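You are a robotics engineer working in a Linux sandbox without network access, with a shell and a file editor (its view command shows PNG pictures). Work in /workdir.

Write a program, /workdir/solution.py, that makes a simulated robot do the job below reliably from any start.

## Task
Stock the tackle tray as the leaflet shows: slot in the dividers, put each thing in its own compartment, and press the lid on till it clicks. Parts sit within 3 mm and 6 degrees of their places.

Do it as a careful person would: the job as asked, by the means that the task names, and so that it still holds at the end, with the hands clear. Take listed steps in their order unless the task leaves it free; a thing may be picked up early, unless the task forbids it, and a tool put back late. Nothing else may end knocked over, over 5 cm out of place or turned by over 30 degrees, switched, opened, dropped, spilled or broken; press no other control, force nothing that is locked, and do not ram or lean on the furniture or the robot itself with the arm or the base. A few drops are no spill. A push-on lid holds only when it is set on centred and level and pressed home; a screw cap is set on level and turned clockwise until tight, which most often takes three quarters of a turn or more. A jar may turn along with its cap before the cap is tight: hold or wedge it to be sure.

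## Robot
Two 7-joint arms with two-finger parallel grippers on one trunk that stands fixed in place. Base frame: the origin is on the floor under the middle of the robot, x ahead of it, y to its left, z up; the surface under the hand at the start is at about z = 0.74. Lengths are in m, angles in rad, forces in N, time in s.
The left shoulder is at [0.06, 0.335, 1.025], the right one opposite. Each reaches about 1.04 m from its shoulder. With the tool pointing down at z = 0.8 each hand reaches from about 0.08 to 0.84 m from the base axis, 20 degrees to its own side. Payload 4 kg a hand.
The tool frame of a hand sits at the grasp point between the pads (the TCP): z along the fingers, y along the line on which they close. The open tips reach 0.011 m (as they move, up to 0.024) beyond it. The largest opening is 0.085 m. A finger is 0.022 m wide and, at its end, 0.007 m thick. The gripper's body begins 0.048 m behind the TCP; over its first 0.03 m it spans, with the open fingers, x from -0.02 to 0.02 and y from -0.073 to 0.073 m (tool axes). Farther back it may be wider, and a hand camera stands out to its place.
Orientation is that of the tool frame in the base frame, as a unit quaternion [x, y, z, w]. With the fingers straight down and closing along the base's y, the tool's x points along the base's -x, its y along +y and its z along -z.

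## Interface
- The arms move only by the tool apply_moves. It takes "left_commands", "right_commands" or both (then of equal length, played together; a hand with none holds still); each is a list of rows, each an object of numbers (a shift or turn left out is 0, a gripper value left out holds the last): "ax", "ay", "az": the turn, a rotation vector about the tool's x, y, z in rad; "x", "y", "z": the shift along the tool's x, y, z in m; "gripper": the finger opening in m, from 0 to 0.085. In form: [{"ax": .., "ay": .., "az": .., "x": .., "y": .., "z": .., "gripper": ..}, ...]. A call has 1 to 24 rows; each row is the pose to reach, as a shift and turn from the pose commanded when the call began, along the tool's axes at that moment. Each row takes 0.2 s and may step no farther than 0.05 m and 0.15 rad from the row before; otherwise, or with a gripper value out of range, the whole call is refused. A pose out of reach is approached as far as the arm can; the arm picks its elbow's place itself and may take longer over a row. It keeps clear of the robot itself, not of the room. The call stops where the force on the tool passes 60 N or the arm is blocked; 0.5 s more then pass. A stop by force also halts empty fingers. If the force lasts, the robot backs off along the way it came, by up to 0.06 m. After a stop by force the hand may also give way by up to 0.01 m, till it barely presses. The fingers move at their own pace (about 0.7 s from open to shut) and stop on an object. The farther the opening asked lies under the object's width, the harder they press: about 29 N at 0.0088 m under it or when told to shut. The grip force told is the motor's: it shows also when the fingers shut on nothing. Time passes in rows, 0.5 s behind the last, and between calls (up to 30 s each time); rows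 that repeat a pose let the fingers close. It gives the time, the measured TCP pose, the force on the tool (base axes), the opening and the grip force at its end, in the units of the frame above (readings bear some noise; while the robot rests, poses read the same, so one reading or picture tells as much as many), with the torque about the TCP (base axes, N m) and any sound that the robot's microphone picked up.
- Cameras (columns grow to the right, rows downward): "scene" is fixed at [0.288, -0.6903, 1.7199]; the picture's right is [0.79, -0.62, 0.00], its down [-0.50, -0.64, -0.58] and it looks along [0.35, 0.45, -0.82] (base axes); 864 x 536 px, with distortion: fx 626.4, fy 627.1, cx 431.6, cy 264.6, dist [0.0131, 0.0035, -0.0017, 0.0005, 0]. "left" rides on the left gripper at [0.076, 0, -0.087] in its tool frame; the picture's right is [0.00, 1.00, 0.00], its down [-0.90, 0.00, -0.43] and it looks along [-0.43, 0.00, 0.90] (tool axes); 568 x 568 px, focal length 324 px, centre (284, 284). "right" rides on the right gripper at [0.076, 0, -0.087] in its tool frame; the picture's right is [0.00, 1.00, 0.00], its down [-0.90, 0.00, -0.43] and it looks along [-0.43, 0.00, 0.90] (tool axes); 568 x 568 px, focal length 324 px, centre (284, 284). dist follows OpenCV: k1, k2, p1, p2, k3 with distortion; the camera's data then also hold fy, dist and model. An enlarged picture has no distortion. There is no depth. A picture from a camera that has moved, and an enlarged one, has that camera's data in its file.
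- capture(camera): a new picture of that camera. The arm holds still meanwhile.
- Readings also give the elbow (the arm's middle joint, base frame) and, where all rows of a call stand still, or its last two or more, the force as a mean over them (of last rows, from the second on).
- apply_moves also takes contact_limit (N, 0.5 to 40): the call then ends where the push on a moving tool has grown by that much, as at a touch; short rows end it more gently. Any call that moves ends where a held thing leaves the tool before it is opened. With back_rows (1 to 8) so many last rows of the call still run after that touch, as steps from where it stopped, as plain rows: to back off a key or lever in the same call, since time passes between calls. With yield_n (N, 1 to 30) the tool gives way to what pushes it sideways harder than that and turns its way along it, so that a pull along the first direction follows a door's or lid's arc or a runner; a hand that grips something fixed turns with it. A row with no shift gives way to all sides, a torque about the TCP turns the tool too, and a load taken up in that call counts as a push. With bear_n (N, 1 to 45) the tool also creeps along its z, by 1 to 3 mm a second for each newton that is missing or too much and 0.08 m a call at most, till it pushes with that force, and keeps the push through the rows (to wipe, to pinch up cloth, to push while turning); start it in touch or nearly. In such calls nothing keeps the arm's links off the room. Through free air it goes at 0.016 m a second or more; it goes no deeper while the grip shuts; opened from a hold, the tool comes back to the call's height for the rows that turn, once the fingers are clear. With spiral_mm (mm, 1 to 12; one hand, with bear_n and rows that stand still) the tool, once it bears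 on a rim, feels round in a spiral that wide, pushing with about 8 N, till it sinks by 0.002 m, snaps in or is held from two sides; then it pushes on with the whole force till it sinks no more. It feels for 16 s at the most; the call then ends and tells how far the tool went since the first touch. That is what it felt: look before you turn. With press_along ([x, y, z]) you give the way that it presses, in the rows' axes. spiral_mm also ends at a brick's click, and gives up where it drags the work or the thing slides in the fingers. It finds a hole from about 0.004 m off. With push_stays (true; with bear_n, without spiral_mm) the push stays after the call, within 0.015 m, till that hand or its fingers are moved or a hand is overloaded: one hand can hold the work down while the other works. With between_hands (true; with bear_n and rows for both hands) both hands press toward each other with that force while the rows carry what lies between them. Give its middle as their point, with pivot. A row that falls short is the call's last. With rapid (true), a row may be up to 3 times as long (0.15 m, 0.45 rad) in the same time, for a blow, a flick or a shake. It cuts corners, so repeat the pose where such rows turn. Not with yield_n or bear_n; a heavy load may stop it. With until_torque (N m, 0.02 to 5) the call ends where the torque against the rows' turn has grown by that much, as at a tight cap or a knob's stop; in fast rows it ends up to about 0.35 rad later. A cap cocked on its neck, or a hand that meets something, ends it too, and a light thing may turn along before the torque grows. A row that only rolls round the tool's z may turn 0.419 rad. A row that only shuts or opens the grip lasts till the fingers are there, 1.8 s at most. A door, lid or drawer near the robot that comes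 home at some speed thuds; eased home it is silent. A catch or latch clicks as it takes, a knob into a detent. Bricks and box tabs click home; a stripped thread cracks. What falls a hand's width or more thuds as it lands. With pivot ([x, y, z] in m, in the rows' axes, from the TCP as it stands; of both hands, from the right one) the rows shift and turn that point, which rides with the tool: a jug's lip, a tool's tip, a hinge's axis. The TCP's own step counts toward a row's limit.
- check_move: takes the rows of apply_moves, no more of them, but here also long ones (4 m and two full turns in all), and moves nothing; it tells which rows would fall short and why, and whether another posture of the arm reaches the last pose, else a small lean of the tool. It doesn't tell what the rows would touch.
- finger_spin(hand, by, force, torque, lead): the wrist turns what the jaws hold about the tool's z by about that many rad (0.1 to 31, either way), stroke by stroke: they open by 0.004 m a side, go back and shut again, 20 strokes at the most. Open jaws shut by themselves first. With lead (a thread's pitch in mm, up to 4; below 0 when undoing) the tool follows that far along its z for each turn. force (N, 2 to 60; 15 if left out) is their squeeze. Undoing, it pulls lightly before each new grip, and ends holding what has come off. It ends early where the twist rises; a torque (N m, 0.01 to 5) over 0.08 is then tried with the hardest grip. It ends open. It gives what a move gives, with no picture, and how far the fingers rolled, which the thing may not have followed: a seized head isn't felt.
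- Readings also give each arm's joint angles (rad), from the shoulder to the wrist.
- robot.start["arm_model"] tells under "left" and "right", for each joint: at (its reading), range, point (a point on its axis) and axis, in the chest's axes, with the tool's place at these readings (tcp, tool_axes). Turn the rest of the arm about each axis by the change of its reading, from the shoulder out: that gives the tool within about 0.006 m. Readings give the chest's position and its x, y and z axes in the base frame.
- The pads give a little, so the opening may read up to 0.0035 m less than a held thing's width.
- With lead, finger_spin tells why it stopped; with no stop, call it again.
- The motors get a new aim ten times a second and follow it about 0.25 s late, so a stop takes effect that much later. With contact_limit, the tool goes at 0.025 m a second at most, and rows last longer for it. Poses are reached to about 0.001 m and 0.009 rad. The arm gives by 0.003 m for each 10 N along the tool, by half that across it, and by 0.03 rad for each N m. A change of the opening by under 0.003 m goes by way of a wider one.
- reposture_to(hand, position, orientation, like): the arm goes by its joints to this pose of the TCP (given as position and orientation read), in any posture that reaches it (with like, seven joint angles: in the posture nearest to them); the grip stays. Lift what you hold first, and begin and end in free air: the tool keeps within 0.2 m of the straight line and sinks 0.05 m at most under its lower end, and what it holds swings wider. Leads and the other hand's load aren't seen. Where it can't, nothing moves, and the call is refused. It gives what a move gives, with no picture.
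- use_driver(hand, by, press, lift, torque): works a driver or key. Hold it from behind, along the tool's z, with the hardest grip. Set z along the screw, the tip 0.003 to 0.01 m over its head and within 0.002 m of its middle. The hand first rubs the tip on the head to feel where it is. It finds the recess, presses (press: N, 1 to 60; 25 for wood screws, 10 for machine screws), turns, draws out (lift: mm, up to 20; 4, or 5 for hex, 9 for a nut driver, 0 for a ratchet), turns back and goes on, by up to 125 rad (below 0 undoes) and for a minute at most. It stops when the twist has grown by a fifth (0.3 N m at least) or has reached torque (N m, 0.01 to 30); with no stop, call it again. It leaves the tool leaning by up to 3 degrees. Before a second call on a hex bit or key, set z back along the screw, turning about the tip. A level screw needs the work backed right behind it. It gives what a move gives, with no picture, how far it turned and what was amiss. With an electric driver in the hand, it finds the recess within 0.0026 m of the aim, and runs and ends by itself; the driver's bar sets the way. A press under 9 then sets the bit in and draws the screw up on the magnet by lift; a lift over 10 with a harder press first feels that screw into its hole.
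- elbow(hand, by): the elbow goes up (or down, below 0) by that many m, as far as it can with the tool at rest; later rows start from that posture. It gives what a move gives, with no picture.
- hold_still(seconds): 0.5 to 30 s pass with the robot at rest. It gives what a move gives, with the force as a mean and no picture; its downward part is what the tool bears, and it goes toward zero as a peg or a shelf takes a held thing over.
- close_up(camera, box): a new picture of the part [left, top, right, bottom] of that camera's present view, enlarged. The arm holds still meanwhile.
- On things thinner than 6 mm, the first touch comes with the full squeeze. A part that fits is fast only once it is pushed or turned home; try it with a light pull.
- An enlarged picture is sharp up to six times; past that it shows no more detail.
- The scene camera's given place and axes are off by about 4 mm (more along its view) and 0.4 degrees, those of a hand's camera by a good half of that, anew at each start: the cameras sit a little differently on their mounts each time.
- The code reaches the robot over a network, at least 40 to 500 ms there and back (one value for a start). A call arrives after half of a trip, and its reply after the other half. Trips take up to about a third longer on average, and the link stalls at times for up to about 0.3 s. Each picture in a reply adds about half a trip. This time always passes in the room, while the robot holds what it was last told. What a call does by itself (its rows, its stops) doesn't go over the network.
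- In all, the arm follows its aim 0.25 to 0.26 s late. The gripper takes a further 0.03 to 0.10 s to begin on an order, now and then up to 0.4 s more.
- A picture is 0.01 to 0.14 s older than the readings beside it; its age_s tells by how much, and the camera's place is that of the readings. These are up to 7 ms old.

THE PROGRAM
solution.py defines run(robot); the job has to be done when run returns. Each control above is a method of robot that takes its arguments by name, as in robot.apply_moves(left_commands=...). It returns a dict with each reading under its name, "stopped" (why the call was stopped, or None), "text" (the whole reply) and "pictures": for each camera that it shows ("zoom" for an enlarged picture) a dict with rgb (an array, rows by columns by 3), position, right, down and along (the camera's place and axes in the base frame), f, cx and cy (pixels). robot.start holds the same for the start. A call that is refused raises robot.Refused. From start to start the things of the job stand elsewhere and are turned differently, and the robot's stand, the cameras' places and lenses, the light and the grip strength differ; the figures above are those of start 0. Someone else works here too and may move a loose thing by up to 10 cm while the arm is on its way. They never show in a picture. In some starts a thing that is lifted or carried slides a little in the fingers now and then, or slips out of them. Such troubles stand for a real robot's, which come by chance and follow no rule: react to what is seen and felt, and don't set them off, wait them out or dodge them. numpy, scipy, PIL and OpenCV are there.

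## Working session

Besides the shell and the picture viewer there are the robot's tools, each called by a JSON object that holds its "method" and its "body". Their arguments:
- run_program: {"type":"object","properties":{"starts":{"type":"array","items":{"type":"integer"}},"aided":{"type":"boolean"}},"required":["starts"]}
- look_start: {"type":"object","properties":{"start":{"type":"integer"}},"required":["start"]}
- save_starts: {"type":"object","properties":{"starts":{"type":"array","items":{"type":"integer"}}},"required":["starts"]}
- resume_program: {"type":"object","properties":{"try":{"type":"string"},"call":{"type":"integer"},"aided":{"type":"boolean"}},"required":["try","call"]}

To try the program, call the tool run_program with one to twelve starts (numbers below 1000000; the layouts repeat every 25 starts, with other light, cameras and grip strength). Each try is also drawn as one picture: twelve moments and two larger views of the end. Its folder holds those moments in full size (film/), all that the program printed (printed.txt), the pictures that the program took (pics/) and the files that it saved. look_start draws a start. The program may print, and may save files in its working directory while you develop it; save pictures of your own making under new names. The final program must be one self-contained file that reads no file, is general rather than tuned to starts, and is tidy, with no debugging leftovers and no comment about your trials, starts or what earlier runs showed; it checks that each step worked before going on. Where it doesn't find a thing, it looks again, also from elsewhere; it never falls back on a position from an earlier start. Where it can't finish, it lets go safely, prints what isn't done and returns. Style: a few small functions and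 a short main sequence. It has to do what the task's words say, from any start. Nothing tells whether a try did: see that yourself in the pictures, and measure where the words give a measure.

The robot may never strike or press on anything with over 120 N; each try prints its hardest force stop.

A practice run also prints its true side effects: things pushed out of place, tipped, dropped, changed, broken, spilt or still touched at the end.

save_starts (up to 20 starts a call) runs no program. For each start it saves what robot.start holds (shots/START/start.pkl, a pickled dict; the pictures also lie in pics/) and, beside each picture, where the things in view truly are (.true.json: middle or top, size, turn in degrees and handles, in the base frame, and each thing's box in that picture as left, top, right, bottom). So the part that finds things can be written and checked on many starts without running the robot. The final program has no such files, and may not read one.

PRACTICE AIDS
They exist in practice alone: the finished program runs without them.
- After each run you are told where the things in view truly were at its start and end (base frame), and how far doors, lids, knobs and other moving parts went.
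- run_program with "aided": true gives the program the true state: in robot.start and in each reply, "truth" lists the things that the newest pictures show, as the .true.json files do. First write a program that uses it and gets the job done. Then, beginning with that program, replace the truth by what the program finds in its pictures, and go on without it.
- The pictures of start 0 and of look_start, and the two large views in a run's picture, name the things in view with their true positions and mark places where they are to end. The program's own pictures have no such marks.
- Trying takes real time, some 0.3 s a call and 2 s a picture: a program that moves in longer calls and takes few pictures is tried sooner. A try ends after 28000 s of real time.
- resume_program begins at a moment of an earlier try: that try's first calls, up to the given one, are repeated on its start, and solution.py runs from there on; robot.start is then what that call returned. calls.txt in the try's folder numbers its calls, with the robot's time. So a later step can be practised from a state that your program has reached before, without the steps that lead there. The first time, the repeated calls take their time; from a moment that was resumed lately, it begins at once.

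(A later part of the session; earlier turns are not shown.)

```bash
cd /workdir && ls && wc -l src/*.py && cat mk.sh && cat src/a_base.py
```

```text
__pycache__
bak
cal22.npy
e1.py
ed.py
fit0.py
geo0.py
lg.sh
lib0.py
mk.sh
mont.py
off.py
pics
runs
shots
solution.py
src
start0
t1.py
t10.py
t11.py
t12.py
t13.py
t14.py
t15.py
t16.py
t17.py
t18.pkl
t18.py
t19.py
t2.py
t20.pkl
t20.py
t21.py
t22.py
t23.py
t3.py
t4.py
t5.py
t6.py
t7.py
t8.py
t9.py
undef.py
view
vw.py
  515 src/a_base.py
  160 src/b_tray.py
  108 src/c_div.py
  214 src/d_shape.py
   37 src/dbg.py
  187 src/e_find.py
  345 src/f_move.py
  108 src/g_lid.py
   21 src/h_main.py
   26 src/x_collect.py
   14 src/x_div.py
   22 src/x_fing.py
    7 src/x_full.py
   31 src/x_prof.py
 1795 total
#!/bin/bash
cd /workdir; cat src/[a-h]_*.py src/dbg.py src/x_$1.py > solution.py; python -m py_compile solution.py
"""Stock the tackle tray as the leaflet shows: dividers, then tackle, then the lid."""
import itertools
from contextlib import suppress
from dataclasses import dataclass, replace

import cv2
import numpy as np
from scipy import ndimage
from scipy.optimize import least_squares
from scipy.spatial import ConvexHull
from scipy.spatial.transform import Rotation

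# The robot (lengths in m, angles in rad).
SHOULDER = {"left": np.array([0.06, 0.335, 1.025]), "right": np.array([0.06, -0.335, 1.025])}
WRIST = 0.31                      # from the TCP back to the wrist
STRETCH = (0.30, 0.715)           # comfortable distances from shoulder to wrist
FULL_STRETCH = 0.724
POSTURE = [-0.58, 0.36, 0.0, 1.65, 0.0, 1.15, 0.0]      # joint angles of a parked arm
CAMERA = np.array([0.076, 0.0, -0.087])
CAMERA_TILT, FOCAL, SIDE = 0.445, 323.8, 568

# Heights of the table, the mat on it and the tray on that.
TABLE = 0.74
MAT = TABLE + 0.010
FLOOR = MAT + 0.004
RIM = MAT + 0.040
TRAVEL = RIM + 0.07

TOLERANCE = np.array([0.003, np.radians(6)])
X, Y, Z = np.eye(3)


class Trouble(Exception):
    """A step did not go as planned."""


class Slip(Trouble):
    """What a hand held has left it."""


class Short(Trouble):
    """An arm could not reach the pose asked of it."""


# ---------------------------------------------------------------- geometry

def unit(v):
    return v / np.maximum(np.linalg.norm(v, axis=-1, keepdims=True), 1e-12)


def wrap(angle):
    return (angle + np.pi) % (2 * np.pi) - np.pi


def bearing(v):
    return np.arctan2(v[..., 1], v[..., 0])


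def turn(vector):
    return Rotation.from_rotvec(vector).as_matrix()


def turn_of(matrix):
    return Rotation.from_matrix(matrix[:3, :3]).as_rotvec()


def swing(a, b):
    """The shortest turn that takes direction a to b, as a rotation vector."""
    axis = np.cross(a, b)
    return unit(axis) * np.arctan2(np.linalg.norm(axis), a @ b)


def frame(position=(0, 0, 0), axes=np.eye(3)):
    """A pose as a 4 x 4 matrix, or a stack of them."""
    pose = np.tile(np.eye(4), np.broadcast_shapes(np.shape(position)[:-1], np.shape(axes)[:-2]) + (1, 1))
    pose[..., :3, :3], pose[..., :3, 3] = axes, position
    return pose


def shifted(pose, by):
    return frame(by) @ pose


def nudged(pose, step):
    """The pose shifted by step[:3] and turned by step[3:], along its own axes."""
    return pose @ frame(step[:3], turn(step[3:]))


def spun(pose, angle):
    """The pose, or poses, turned on the spot about the vertical."""
    return frame(pose[..., :3, 3], turn(angle * Z) @ pose[..., :3, :3])


def cocked(pose, corner, shift, tilt):
    """The pose tipped about one of its corners and shifted, along its own axes."""
    return pose @ frame(np.add(corner, shift), turn(tilt)) @ frame(np.negative(corner))


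def between(a, b):
    """The step that nudges pose a to pose b."""
    relative = np.linalg.inv(a) @ b
    return np.r_[relative[:3, 3], turn_of(relative)]


def apart(a, b):
    """Distance and angle between two poses."""
    return np.linalg.norm(between(a, b).reshape(2, 3), axis=1)


def placed(pose, points):
    return np.asarray(points) @ pose[:3, :3].T + pose[:3, 3]


def attitude(heading, lean=(0, 0, 0)):
    """Tool axes: fingers down and camera toward heading, then all tipped by lean."""
    return turn(lean) @ turn(heading * Z) @ np.diag([1.0, -1.0, -1.0])


def box(low, high):
    return np.array(list(itertools.product(*zip(low, high))), float)


def tip_length(gap):
    """How far the finger tips reach beyond the TCP; they swing on an arc."""
    return np.sqrt(0.057 ** 2 - (gap / 2 - 0.005) ** 2) - 0.0326


def pinch(point, axes, gap):
    """The tool pose that has the middle of the finger tips at the point."""
    return frame(point - tip_length(gap) * axes[..., 2], axes)


def hand_boxes(gap):
    """Boxes round a hand, in its tool frame: pads, their backs and the links, in pairs; then body and camera."""
    inner, tip = gap / 2, tip_length(gap)
    finger = [box((-0.011, inner, tip - 0.038), (0.011, inner + 0.007, tip)),
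              box((-0.007, inner, tip - 0.038), (0.007, inner + 0.014, tip - 0.007)),
              np.r_[box((-0.014, inner, tip - 0.038), (0.014, inner + 0.024, 0))[::2],
                    box((-0.02, inner, -0.048), (0.02, 0.06 + 0.3 * inner, 0))[::2]]]
    return [part * [1, side, 1] for part in finger for side in (1, -1)] + [
        box((-0.038, -0.065, -0.16), (0.038, 0.065, -0.048)), box((-0.06, -0.03, -0.125), (0.1, 0.03, -0.075))]


# ---------------------------------------------------------------- pictures

class View:
    """A hand camera's picture, with the camera's mounting error and colour cast taken out."""

    def __init__(self, picture, arm):
        axes = np.array([picture["right"], picture["down"], picture["along"]]).T
        self.given = frame(picture["position"], turn(turn_of(axes)))
        self.pose = nudged(self.given, arm.mount)
        self.rgb = picture["rgb"].astype(np.float32) / arm.cast
        self.grey = self.rgb.mean(2)
        self.focal = picture["f"]
        self.centre = np.array([picture["cx"], picture["cy"]]) - 0.5
        self.free = np.ones(self.rgb.shape[:2], np.uint8)
        self.free[max(0, int(self.centre[1] + 0.6 * self.focal)):] = 0
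        self.hide(placed(arm.pose, hand_boxes(arm.gap)[:6]))
        self.hide(placed(arm.other.pose, hand_boxes(arm.other.gap)))
        self.free = cv2.erode(self.free, np.ones((int(self.focal / 80) + 3,) * 2), borderValue=0)

    def hide(self, boxes):
        for corners in boxes:
            if placed(np.linalg.inv(self.pose), corners)[:, 2].min() > 0.02:
                cv2.fillConvexPoly(self.free, cv2.convexHull(self.project(corners).astype(np.int32)), 0)

    def project(self, points, camera=None):
        camera = self.pose if camera is None else camera
        local = (points - camera[:3, 3]) @ camera[:3, :3]
        return local[..., :2] / np.maximum(local[..., 2:], 1e-3) * self.focal + self.centre

    def shows(self, points):
        """Which points lie in the picture and not behind a hand."""
        return sample(self.free, self.project(points)) > 0

    def colours(self, points):
        return sample(self.rgb, self.project(points))


def sample(image, pixels):
    sheet = np.clip(pixels, -9, 9999).astype(np.float32).reshape(len(pixels), -1, 2)
    values = cv2.remap(image, sheet, None, cv2.INTER_LINEAR, borderMode=cv2.BORDER_REPLICATE)
    return values.reshape(pixels.shape[:-1] + image.shape[2:])


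class Grid:
    """A level patch of the bench, cut into square cells."""

    def __init__(self, middle, half, cell=0.001):
        self.cell, self.corner = cell, np.asarray(middle[:2]) - half
        self.shape = tuple(np.round(2 * np.broadcast_to(half, 2) / cell).astype(int))

    def points(self, z, cells=None):
        cells = np.moveaxis(np.indices(self.shape), 0, -1) if cells is None else np.asarray(cells)
        return np.concatenate([self.corner + cells * self.cell, np.full(cells.shape[:-1] + (1,), z)], -1)

    def cells(self, points):
        cells = np.round((points[..., :2] - self.corner) / self.cell).astype(np.int32)
        return np.clip(cells, 0, np.array(self.shape, np.int32) - 1)

    def read(self, image, points):
        return image[tuple(np.moveaxis(self.cells(points), -1, 0))]

    def fill(self, image, corners, value):
        return cv2.fillConvexPoly(image, cv2.convexHull(self.cells(corners)[:, ::-1].copy()), float(value))

    def picture(self, view, z):
        """The view as seen from straight above, true for height z, and where it is valid."""
        points = self.points(z)
        return view.colours(points), view.shows(points)


def find_blobs(view, mask, z, least):
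    """Patches of a mask, of that area at least, as if they lay at height z: (pose, length, width, area)."""
    grid = Grid(view.pose[:3, 3], 0.35)
    points = grid.points(z)
    flat = (sample(mask, view.project(points)) > 0.5) & view.shows(points)
    blobs = []
    for contour in cv2.findContours(flat.T.astype(np.uint8), cv2.RETR_EXTERNAL, cv2.CHAIN_APPROX_SIMPLE)[0]:
        area = cv2.contourArea(contour) * grid.cell ** 2
        if area > least:
            middle, sides, angle = cv2.minAreaRect(contour)
            pose = frame(grid.points(z, middle), turn(np.radians(angle + 90 * (sides[1] > sides[0])) * Z))
            blobs.append((pose, (max(sides) + 1) * grid.cell, (min(sides) + 1) * grid.cell, area))
    return blobs


def find_pattern(grid, response, z, points, yaws):
    """The level pose at which the pattern of points best matches a response map, and how well."""
    half = np.linalg.norm(points[:, :2], axis=1).max() + 0.01
    patch, best = Grid((0, 0), half, grid.cell), (-1.0, None)
    response = np.pad(cv2.GaussianBlur(response.astype(np.float32), (0, 0), 1), patch.shape[0] // 2)
    for yaw in yaws:
        pattern = np.zeros(patch.shape, np.float32)
        pattern[tuple(patch.cells(points @ turn(yaw * Z).T).T)] = 1
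        match = cv2.matchTemplate(response, pattern / pattern.sum(), cv2.TM_CCORR)
        if match.max() > best[0]:
            best = match.max(), frame(grid.points(z, np.unravel_index(match.argmax(), match.shape)), turn(yaw * Z))
    return best[::-1]


def find_edges(view, image, points, inward, reach):
    """Search across an outline for its edges; inward holds its normals in the picture.

    A grey image has to grow brighter inward; in a colour image any change counts.
    Gives the edges' pixels and strengths."""
    scale = view.focal / np.linalg.norm(points.mean(0) - view.pose[:3, 3])
    span = max(2.0, reach * scale) + 1
    steps = np.arange(-span, span, 0.5)
    lines = view.project(points)[:, None] + inward[:, None] * steps[:, None]
    along = inward[:, None, ::-1] * [-1, 1]
    profile = np.mean([sample(image, lines + k * along) for k in (-2, -1, 0, 1, 2)], axis=0)
    slope = 2 * ndimage.gaussian_filter1d(profile, 1.5, axis=1, order=1, mode="nearest")
    slope = slope if slope.ndim == 2 else np.linalg.norm(slope, axis=2)
    peak = 1 + (slope * (1 - 0.6 * (steps / span) ** 2))[:, 1:-1].argmax(1)
    before, top, after = (slope[np.arange(len(peak)), peak + k] for k in (-1, 0, 1))
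    offset = steps[peak] + 0.5 * np.clip(0.5 * (before - after) / np.minimum(before - 2 * top + after, -1e-9), -1, 1)
    return view.project(points) + inward * offset[:, None], top * view.shows(points)


def along_lines(lines, spacing):
    """Points along lines given as (start, end), and the lines' directions there."""
    rows = []
    for start, end in np.array(lines, float):
        count = max(2, round(np.linalg.norm(end - start) / spacing))
        rows += [(point, unit(end - start)) for point in np.linspace(start, end, count)]
    return np.moveaxis(np.array(rows), 1, 0)


def match_strips(view, image, pose, strips, width, reach, least):
    """Pair the middles of level, bright strips with the picture: (view, points, pixels, normals)."""
    points, along = strips
    aside = np.cross(Z, along) * width / 2
    here = view.project(placed(pose, points))
    normal = unit(view.project(placed(pose, points + 1e-3 * along)) - here)[:, ::-1] * [1, -1]
    (one, rise), (other, fall) = (find_edges(view, image, placed(pose, points - k * aside), k * normal, reach) for k in (1, -1))
    expected = ((view.project(placed(pose, points + 2 * aside)) - here) * normal).sum(1)
    good = (np.minimum(rise, fall) > least) & (abs(((other - one) * normal).sum(1) - expected) < 1.5 + 0.3 * expected)
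    return view, points[good], (one + other)[good] / 2, normal[good]


def outline(view, pose, shape, count=100):
    """Points evenly round a convex shape's silhouette, and the inward normals in the picture."""
    pixels = view.project(placed(pose, shape))
    hull = cv2.convexHull(pixels.astype(np.float32), returnPoints=False)[:, 0]
    hull = np.r_[hull, hull[0]]
    sides = np.diff(pixels[hull], axis=0)
    run = np.r_[0, np.cumsum(np.linalg.norm(sides, axis=1))]
    at = (np.arange(count) + 0.5) / count * run[-1]
    points = np.stack([np.interp(at, run, shape[hull, k]) for k in range(3)], 1)
    return points, unit(sides[np.searchsorted(run, at) - 1])[:, ::-1] * [-1, 1]


def match_outline(view, image, pose, shape, reach, least):
    points, normal = outline(view, pose, shape)
    pixels, strength = find_edges(view, image, placed(pose, points), normal, reach)
    return view, points[strength > least], pixels[strength > least], normal[strength > least]


def misfit(matches, pose, mount=None):
    """How far, in mm, each matched point lies from its edge."""
    parts = []
    for view, points, pixels, normal in matches:
        camera = view.pose if mount is None else nudged(view.given, mount)
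        points = placed(pose, points)
        size = 1000 * np.linalg.norm(points - view.pose[:3, 3], axis=1) / view.focal
        parts.append(((view.project(points, camera) - pixels) * normal).sum(1) * size)
    return np.concatenate(parts)


def solve(errors, leeway, reach):
    """Robust least squares for a step whose entries are expected to be of about the size leeway."""
    leeway, scale = np.asarray(leeway, float), 250 * reach

    def softened(x):
        e = errors(x * leeway) / scale
        return np.r_[np.sign(e) * np.sqrt(np.log1p(e * e)), x]

    return least_squares(softened, np.zeros(len(leeway)), method="lm", max_nfev=12 * len(leeway), xtol=1e-4).x * leeway


def fit_pose(match, views, pose, leeway, reaches):
    """Draw a pose onto the edges that match() finds; gives it and the number of points that fit."""
    for reach in reaches:
        matches = [match(view, pose, reach) for view in views]
        pose = nudged(pose, solve(lambda step: misfit(matches, nudged(pose, step)), leeway, reach))
    return pose, (abs(misfit(matches, pose)) < 0.6).sum() / len(views)


# ---------------------------------------------------------------- arms

class Arm:
    def __init__(self, robot, side):
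        self.robot, self.side, self.shoulder, self.other = robot, side, SHOULDER[side], None
        self.mount, self.cast = np.zeros(6), np.ones(3, np.float32)
        self.read(robot.start)
        self.aim = self.pose
        self.taken_at = self.opening = None       # the tool's pose and opening as it took what it holds

    def read(self, reply):
        self.reply = reply
        self.pose = frame(reply[self.side + "_position"], Rotation.from_quat(reply[self.side + "_orientation"]).as_matrix())
        self.gap = reply[self.side + "_finger_gap"]
        self.force = np.array(reply[self.side + "_contact_force"])

    def wrist(self, pose):
        """The wrist's place, from the shoulder."""
        return pose[..., :3, 3] - WRIST * pose[..., :3, 2] - self.shoulder

    def roll(self, pose):
        """About how far the wrist is rolled: the tool's heading, counted from straight out."""
        heading = np.arctan2(pose[..., 1, 0] + pose[..., 0, 1], pose[..., 0, 0] - pose[..., 1, 1])
        return wrap(heading - bearing(self.wrist(pose)))

    def angles(self, pose, roll=0.0):
        """Heading and lean of a tool pose, the heading unwound so that the wrist is rolled by about roll."""
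        return np.r_[bearing(self.wrist(pose)) + roll + wrap(self.roll(pose) - roll), swing(-Z, pose[:3, 2])]

    def stretch(self, pose):
        return np.linalg.norm(self.wrist(pose), axis=-1)

    def reaches(self, pose, most=STRETCH[1]):
        return (STRETCH[0] < self.stretch(pose)) & (self.stretch(pose) < most) & (abs(self.roll(pose)) < 2.6)

    def serves(self, pose):
        """Whether the arm reaches the pose and the way down to it, at full stretch if need be."""
        return self.reaches(pose, FULL_STRETCH) & self.reaches(shifted(pose, 0.06 * Z), FULL_STRETCH)

    def eased(self, pose):
        """The pose, leaning outward as far as reach demands."""
        leans = np.outer(np.arange(0, 1, 0.02), unit(np.cross(pose[:3, 3] - self.shoulder, Z)))
        poses = frame(pose[:3, 3], turn(leans) @ pose[:3, :3])
        return poses[(self.stretch(poses) < STRETCH[1]).argmax()]

    def path(self, goals, pace):
        """Poses, a row apart, that lead through the goals without winding the wrist past its stop."""
        roll = self.reply[self.side + "_joint angles"][6] * (0.5 if self.side == "right" else -0.5)
        here, poses = np.r_[self.aim[:3, 3], self.angles(self.aim, roll)], []
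        for goal in goals:
            there = np.r_[goal[:3, 3], self.angles(goal)]
            way = there - here
            rows = int(max(np.linalg.norm(way[:3]) / pace, (abs(way[3]) + np.linalg.norm(way[4:])) / min(0.145, 25 * pace))) + 1
            poses += [frame(s[:3], attitude(s[3], s[4:])) for s in np.linspace(here, there, rows + 1)[1:]]
            here = there
        return poses

    def play(self, poses, gap=None, **options):
        """Send poses as rows; tells whether they all ran without a stop."""
        for first in range(0, len(poses), 24):
            part = poses[first:first + 24]
            rows = [dict(zip(("x", "y", "z", "ax", "ay", "az"), between(self.aim, pose).tolist())) for pose in part]
            if gap is not None:
                rows[0]["gripper"] = float(gap)
            self.read(self.robot.apply_moves(**{self.side + "_commands": rows}, **options))
            if "out of reach" in self.reply["text"] and (apart(self.pose, part[-1]) > (0.003, 0.02)).any() and not self.reply["stopped"]:
                self.aim = self.pose
                print('  short',extra(self),self.reply[self.side + "_joint angles"])
                raise Short(f"the {self.side} arm fell short")
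            if self.reply["stopped"]:
                self.aim = self.pose
                if "left the tool" in self.reply["stopped"]:
                    self.taken_at = None
                    raise Slip("what was held slipped out")
                return False
            self.aim = part[-1]
        return True

    def move(self, *goals, gap=None, pace=0.04, rest=1):
        if not self.play(self.path(goals, pace) + [goals[-1]] * rest, gap):
            raise Trouble(self.reply["stopped"])

    def feel(self, *goals, limit=4.0, pace=0.005):
        """Move gently until something is touched; tells whether the last goal was reached."""
        return self.play(self.path(goals, pace), contact_limit=limit)

    def lower(self, goal, beyond):
        """Go down by touch to the goal or a little beyond, checking an early touch; gives the height left."""
        for limit in (2.5, 3, 3.5):
            if self.feel(shifted(goal, -beyond * Z), limit=limit, pace=0.003) or (self.pose - goal)[2, 3] < 0.001:
                break
        return (self.pose - goal)[2, 3]

    def travel(self, goal, gap=None):
        """Rise, cross above everything on the bench and come to the goal."""
        if (apart(self.aim, goal) < 1e-4).all():
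            return
        over = [self.eased(shifted(pose, (TRAVEL - pose[2, 3]) * Z)) for pose in (self.aim, goal) if pose[2, 3] < TRAVEL]
        if self.aim[2, 3] < TRAVEL - 0.01 and gap is not None:
            self.move(over.pop(0), rest=0)
        self.move(*over, goal, gap=gap)

    def home_in(self, goal, within=0.0006):
        """Work off the little that friction leaves between the tool and its goal."""
        for _ in range(4):
            self.aim = self.pose
            if np.linalg.norm((self.pose - goal)[:2, 3]) < within:
                return
            self.move(goal, pace=0.005)

    def grip(self, gap):
        self.play([self.aim] * 2, gap)

    def take(self, goal, width):
        """Go the last of the way by touch and shut the fingers on something of that width."""
        if not self.feel(goal):
            self.move(nudged(self.aim, [0, 0, -0.002, 0, 0, 0]))
            if apart(self.pose, goal)[0] > 0.009:
                raise Trouble("the fingers met something")
        self.opening = self.gap
        self.grip(0)
        self.aim = self.taken_at = self.pose
        if not 0.7 * width - 0.002 < self.gap < width + 0.004:
            raise Trouble("the fingers took no proper hold")

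    def release(self, gap):
        """Open the fingers that far and draw them back."""
        self.grip(gap)
        print('  released',gap,self.gap)
        self.taken_at = None
        back = nudged(self.aim, [0, 0, -0.015, 0, 0, 0])
        self.move(back, shifted(back, 0.025 * Z), pace=0.006, rest=0)

    def put_back(self):
        """Set down whatever is still held where it was taken."""
        if self.taken_at is not None and self.gap > 0.001:
            if apart(self.pose, self.taken_at)[0] > 0.003:
                self.travel(shifted(self.taken_at, 0.03 * Z))
                self.feel(self.taken_at)
            self.release(self.opening)
        self.taken_at = None

    def flipped(self):
        """Whether the wrist has gone over into its other posture, in which it cannot roll freely."""
        angles = self.reply[self.side + "_joint angles"]
        return abs(angles[4]) > 1.9 or angles[5] < 0

    def park(self):
        spot = self.shoulder * [0, 1.7, 0] + [0.42, 0, 0.98]
        axes = attitude(bearing(spot - self.shoulder))
        with suppress(Short):
            self.travel(frame(spot, axes))
        if self.flipped() or apart(self.pose, frame(spot, axes))[1] > 0.05:
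            print('  REPOSTURE',self.side,self.reply[self.side + "_joint angles"])
            self.read(self.robot.reposture_to(hand=self.side, position=spot.tolist(), like=POSTURE,
                                              orientation=Rotation.from_matrix(axes).as_quat().tolist()))
            self.aim = self.pose

    def snap(self, point=None, size=None):
        """A picture from where the hand is; enlarged to a field of that size round the point, if given."""
        if point is None:
            return View(self.robot.capture(camera=self.side)["pictures"][self.side], self)
        local = turn(CAMERA_TILT * Y) @ (placed(np.linalg.inv(self.pose), point) - CAMERA)
        half = int(np.clip(FOCAL * size / 2 * np.linalg.norm(local) / local[2] ** 2, 48, SIDE / 2))
        column, row = np.clip(SIDE / 2 + FOCAL * np.array([local[1], -local[0]]) / local[2], half, SIDE - half).astype(int).tolist()
        reply = self.robot.close_up(camera=self.side, box=[column - half, row - half, column + half, row + half])
        return View(reply["pictures"]["zoom"], self)

    def face(self, point, distance, twist=0.0, slant=0.0):
        """Point the camera at the point, slanting that much from the vertical along the heading.

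        The heading is twist from straight out. Where reach demands it, the hand leans."""
        if self.flipped():
            self.park()
        out = unit((point - self.shoulder) * [1, 1, 0])
        for lean in sorted(np.arange(-1.2, 0.6, 0.04), key=abs):
            axes = turn(lean * np.cross(Z, out)) @ attitude(bearing(out) + twist) @ turn((CAMERA_TILT + slant) * Y)
            sight = axes @ turn(-CAMERA_TILT * Y) @ Z
            near = point - axes @ CAMERA
            pose = frame(near - sight * max(distance, (near[2] - TRAVEL) / sight[2]), axes)
            if self.reaches(pose):
                return self.travel(pose, gap=0.085)
        raise Trouble(f"the {self.side} arm cannot look there")
```

```bash
cd /workdir && cat src/b_tray.py src/c_div.py
```

```text
# ---------------------------------------------------------------- the tray
# Its frame lies in the middle of its rim: x across the lanes, away from the robot; y along them.

TRAY_HALF = np.array([0.0925, 0.1375])
TRAY_RIM = box((*-TRAY_HALF, 0), (*TRAY_HALF, 0))
WALL, LANE, SLOT = 0.0025, 0.06083, 0.045
WALLS_X, ENDS_Y = LANE * np.array([-1.5, -0.5, 0.5, 1.5]), (TRAY_HALF[1] - WALL / 2) * np.array([-1, 1])
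WALL_TOPS = along_lines([[(x, (k + 0.2) * SLOT, 0), (x, (k + 0.8) * SLOT, 0)] for x in WALLS_X for k in range(-3, 3)]
                        + [[(x - 0.024, y, 0), (x + 0.024, y, 0)] for x in (-LANE, 0, LANE) for y in ENDS_Y], 0.004)
RIB_TOPS = along_lines([[(x + side * 0.0255, y, -0.001), (x + side * 0.028, y, -0.001)] for x in (-LANE, 0, LANE)
                        for side in (-1, 1) for y in np.add.outer(SLOT * np.arange(-2, 3), [-0.0032, 0.0032]).flat], 1)
RIBS = np.array([box((x - 0.0058, y - 0.004, 0), (x + 0.0058, y + 0.004, 0)) for x in WALLS_X for y in SLOT * np.arange(-2, 3)])
LEVEL = np.array([0.01, 0.01, 0, 0, 0, 0.05])


def match_ribs(view, pose, reach):
    return match_strips(view, view.grey, pose, RIB_TOPS, 0.0013, reach, 4)


def match_tray(view, pose, reach):
    walls = match_strips(view, view.grey, pose, WALL_TOPS, WALL, reach, 4)
    if reach > 0.0025:
        return walls
    return view, *(np.concatenate(pair) for pair in zip(walls[1:], match_ribs(view, pose, reach)[1:]))


def spot_tray(view):
    """Roughly where the tray is: its wall tops make a ladder of thin white lines."""
    grid = Grid(view.pose[:3, 3], 0.4, 0.002)
    image, valid = grid.picture(view, RIM)
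    thin = cv2.morphologyEx(image.min(2), cv2.MORPH_TOPHAT, np.ones((5, 5)))
    pose, score = find_pattern(grid, np.minimum(thin / 50, 1) * valid, RIM, WALL_TOPS[0], np.radians(np.arange(-45, 46, 1.5)))
    return pose if score > 0.2 else None


def find_tray(arm):
    for spot in ((0.66, -0.2), (0.66, -0.4), (0.66, 0.0), (0.5, -0.2)):
        arm.face(np.array([*spot, RIM]), 0.36, slant=-0.25)
        view = arm.snap()
        tray = spot_tray(view)
        if tray is not None:
            return tray
    raise Trouble("the tray was not found")


def calibrate(arm, views, tray, leeway):
    """Find the camera's mounting error and colour cast, and the tray, from views of the tray."""
    loose = [0.01] * 3 + [0.02] * 3
    poses = [fit_pose(match_tray, [view], tray, loose, (0.008, 0.004, 0.002))[0] for view in views]
    matches = [match_tray(view, pose, 0.001) for view, pose in zip(views, poses)]
    for reach in (0.01, 0.003, 0.001):
        step = solve(lambda s: misfit(matches, nudged(tray, s[:6]), arm.mount + s[6:]), [*leeway, *loose], reach)
        tray, arm.mount = nudged(tray, step[:6]), arm.mount + step[6:]
    errors = abs(misfit(matches, tray, arm.mount))
    print('  calibrated',len(errors),np.median(errors),show(tray),clock())
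    if len(errors) < 150 or np.median(errors) > 0.4:
        raise Trouble(f"the {arm.side} camera's views of the tray disagree")
    white = np.median(views[-1].colours(placed(tray, Grid((0, 0.07), 0.05, 0.004).points(0))), axis=(0, 1))
    arm.cast = arm.cast * white / white.mean()
    return tray


def circle_tray(arm, tray):
    views = []
    for twist, slant, y in ((1.4, -0.3, 0.07), (0, -0.3, -0.07), (0, 0.2, 0.07), (-1.4, -0.3, 0.07)):
        point = placed(tray, (-0.02, y, 0))
        arm.face(point, 0.2, twist, slant)
        views.append(arm.snap(point, 0.2))
    return views


class Bench:
    """The two arms and what is known of the tray."""

    def __init__(self, robot):
        self.left, self.right = Arm(robot, "left"), Arm(robot, "right")
        self.left.other, self.right.other = self.right, self.left
        self.tray, self.rack, self.upset, self.mishaps = None, [], False, 0

    def calibrate(self):
        self.left.park()
        tray = find_tray(self.right)
        self.tray = calibrate(self.right, circle_tray(self.right, tray), tray, LEVEL)
        self.right.park()
        calibrate(self.left, circle_tray(self.left, self.tray), self.tray, LEVEL)

    def watch(self, arm):
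        """Hold the arm's camera on the tray from its own side, out of the other arm's way."""
        side = np.sign(arm.shoulder[1])
        point = np.round(self.tray[:3, 3] + 0.06 * side * Y, 2)
        arm.face(point, 0.42, side * np.pi / 2 - bearing(point - arm.shoulder), -0.95)

    def make_way(self, arm, point):
        """Take the other arm out of the way of work at the point."""
        if np.sign(arm.other.shoulder[1]) * (point[1] - self.tray[1, 3]) > TRAY_HALF[1]:
            arm.other.park()
        else:
            self.watch(arm.other)

    def arm_for(self, point):
        """The arm nearer to the point, with the other out of its way."""
        arm = self.left if point[1] > 0.14 or np.linalg.norm((point - self.right.shoulder)[:2]) > 0.8 else self.right
        self.make_way(arm, point)
        return arm

    def refit_tray(self, *views):
        """The tray's pose near the known one. Its ribs show whether it is right along the lanes, too."""
        fits = []
        for shift in sorted(0.003 * np.arange(-3, 4), key=abs):
            tray, _ = fit_pose(match_tray, views, self.tray @ frame(shift * Y), LEVEL, (0.006, 0.002, 0.001))
            ribs = misfit([match_ribs(view, tray, 0.001) for view in views], tray)
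            share = (abs(ribs) < 0.6).sum() / max(8, sum(view.shows(placed(tray, RIB_TOPS[0])).sum() for view in views))
            if share > 0.75:
                return tray
            fits.append((share, tray))
        share, tray = max(fits, key=lambda fit: fit[0])
        print('  RIBS',[v.n for v in views],[round(float(f[0]),2) for f in fits])
        if share < 0.45:
            raise Trouble("the tray is not where it was")
        return tray

    def two_views(self, arm, point, size):
        """Enlarged views of a point over the tray from both hands, made to agree on where the tray is."""
        self.watch(arm.other)
        self.tray = self.refit_tray(arm.snap())
        views = [arm.snap(point, size), arm.other.snap(point, max(size, 0.15))]
        views[1].pose = self.tray @ np.linalg.inv(self.refit_tray(views[1])) @ views[1].pose
        return views

    def recover(self):
        """After a mishap: empty the hands and look where the tray is."""
        self.withdraw()
        if self.tray is not None:
            self.tray = find_tray(self.right)
            self.right.face(self.tray[:3, 3], 0.25, slant=-0.2)
            self.tray = self.refit_tray(self.right.snap())

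    def attempt(self, step, *arguments, tries=4):
        """Do a step, recovering and trying again if it fails; tells whether it worked."""
        for _ in range(tries):
            try:
                if self.upset:
                    self.recover()
                self.upset = False
                step(*arguments)
                return True
            except (Trouble, self.left.robot.Refused) as trouble:
                print(f"Trouble: {trouble}.",'at',self.left.pose[:3,3]*1e3,self.right.pose[:3,3]*1e3,'t',max(self.left.reply['t'],self.right.reply['t']))
                self.upset, self.mishaps = True, self.mishaps + 1
        return False

    def withdraw(self):
        for arm in (self.left, self.right):
            arm.put_back()
            arm.park()

    def in_tray(self, pose, margin=0.0):
        return (abs(between(self.tray, pose)[:2]) < TRAY_HALF + margin).all()


# ---------------------------------------------------------------- dividers

DIVIDER_HALF = np.array([0.02865, 0.001, 0.017])
DIVIDER = box(-DIVIDER_HALF, DIVIDER_HALF)
DIVIDER_TOP = along_lines([[(-0.026, 0, 0.017), (0.026, 0, 0.017)]], 0.002)
HOLDER = box((-0.021, -0.011, 0), (0.021, 0.011, 0))                                   # in which one stands in the rack
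SLOTS = [(-1, 2), (-1, 1), (0, 1), (-1, 0), (1, 0), (-1, -1), (0, -1), (-1, -2)]      # lane, slot


def orange(rgb):
    red, green, blue = np.moveaxis(cv2.GaussianBlur(rgb, (0, 0), 0.8), -1, 0)
    return ((red > 2.0 * green + 4) & (red > 2.5 * blue) & (green > blue + 0.05 * red)).astype(np.float32)


def match_divider(view, pose, reach):
    if reach > 0.001:
        return match_outline(view, orange(view.rgb), pose, DIVIDER, reach, 0.15)
    return match_outline(view, view.rgb, pose, DIVIDER, reach, 4)


def match_divider_top(view, pose, reach):
    return match_strips(view, view.rgb[..., 0].copy(), pose, DIVIDER_TOP, 0.002, reach, 2)


def spot_dividers(bench, view, z):
    """Rough poses of the dividers that stand outside the tray."""
    return [frame(pose[:3, 3] * [1, 1, 0] + (MAT + DIVIDER_HALF[2]) * Z, turn(wrap(2 * bearing(pose[:, 0])) / 2 * Z))
            for pose, length, _, _ in find_blobs(view, orange(view.rgb), z, 3e-5) if 0.045 < length < 0.09 and not bench.in_tray(pose)]


def fit_divider_top(view, pose):
    pose, count = fit_pose(match_divider_top, [view], pose, LEVEL, (0.005, 0.002))
    return pose if count > 12 else None


def find_divider(bench):
    arm = bench.right
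    for x, y in ((-0.17, 0), (-0.17, -0.2), (-0.17, 0.1)):
        arm.face(placed(bench.tray, (x, y, 0)), 0.22, slant=-0.2)
        view = arm.snap()
        for rough in sorted(spot_dividers(bench, view, MAT + 0.022), key=lambda pose: -pose[1, 3]):
            pose = fit_divider_top(view, rough)
            if pose is not None:
                return pose
    raise Trouble("no divider was found")


def take_divider(bench, place):
    """Pinch a divider's top, leaning as reach to its place demands; gives the tool's pose in the divider's frame."""
    arm = bench.right
    holds = pinch(0.003 * Z, attitude(0, np.outer(np.arange(0, 0.6, 0.03), -Y)), 0)
    hold = holds[arm.reaches(shifted(bench.tray @ place @ holds, 0.07 * Z)).argmax()]
    pose = find_divider(bench)
    arm.travel(shifted(pose @ hold, 0.04 * Z), gap=0.016)
    pose = fit_divider_top(arm.snap(pose[:3, 3], 0.09), pose)
    if pose is None:
        raise Trouble("the divider is not where it was")
    bench.rack.append(pose)
    arm.move(shifted(pose @ hold, 0.02 * Z))
    arm.home_in(shifted(pose @ hold, 0.02 * Z))
    arm.take(pose @ hold, 2 * DIVIDER_HALF[1])
    print('  took',show(pose),round(arm.gap*1e3,1),between(pose@hold,arm.pose)*1e3)
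    return hold


def insert_divider(bench, place, hold):
    """Dip one corner into its groove, level the divider so that the other follows, and push it to the floor."""
    arm = bench.right

    def at(x, z, tilt=0.0):
        return cocked(bench.tray @ place, -DIVIDER_HALF * [1, 0, 1], (x, 0, z), -tilt * Y) @ hold

    arm.travel(at(0.0012, 0.052, 0.14))
    for _ in range(6):
        arm.move(at(0.0012, 0.052, 0.14), at(0.0012, 0.042, 0.14), pace=0.005)
        views = bench.two_views(arm, arm.pose[:3, 3] - 0.025 * Z, 0.1)
        pose, count = fit_pose(match_divider, views[1:], arm.pose @ np.linalg.inv(hold),
                               [0.005, 0.0001, 0.005, 0.002, 0.1, 0.002], (0.008, 0.004, 0.002, 0.0006, 0.0006))
        print('  in hand',between(arm.pose @ np.linalg.inv(hold),pose)*1e3,count,'tray',show(bench.tray))
        if count < 40:
            raise Trouble("the divider is not in the fingers")
        hold = np.linalg.inv(pose) @ arm.pose
        arm.home_in(at(0.0012, 0.04, 0.14))
        if (arm.feel(at(0.0012, 0.04, 0.14), at(0.0012, 0.0325, 0.14), limit=3, pace=0.001)
                and arm.feel(at(-0.001, 0.0325, 0.14), at(-0.0012, 0.031), at(-0.0007, 0.025), limit=6, pace=0.001)):
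            for limit in (8, 15):
                arm.feel(at(-0.0007, -0.005), limit=limit, pace=0.003)
                print('  seat',(arm.pose-at(0,0))[:3,3]*1e3,extra(arm))
                if (arm.pose - at(0, 0))[2, 3] < 0.0015 + limit / 15000:
                    return arm.release(0.012)
        print('  BLOCKED',(arm.pose-at(0,0))[:3,3]*1e3,extra(arm))
        arm.move(shifted(arm.aim, (at(0, 0.045) - arm.aim)[2, 3] * Z), pace=0.005, rest=0)
    raise Trouble("the divider does not go into its slot")


def slot_divider(bench, lane, slot):
    place = frame((lane * LANE, slot * SLOT, FLOOR + DIVIDER_HALF[2] - RIM))
    print('divider',lane,slot)
    bench.watch(bench.left)
    insert_divider(bench, place, take_divider(bench, place))
    view = bench.right.snap()
    bench.tray = bench.refit_tray(view)
    pose = fit_divider_top(view, bench.tray @ place)
    print('  check',view.n,None if pose is None else between(bench.tray @ place,pose)*1e3)
    if pose is None or (apart(pose, bench.tray @ place) > TOLERANCE).any():
        raise Trouble("the divider does not stand in its slot")
```

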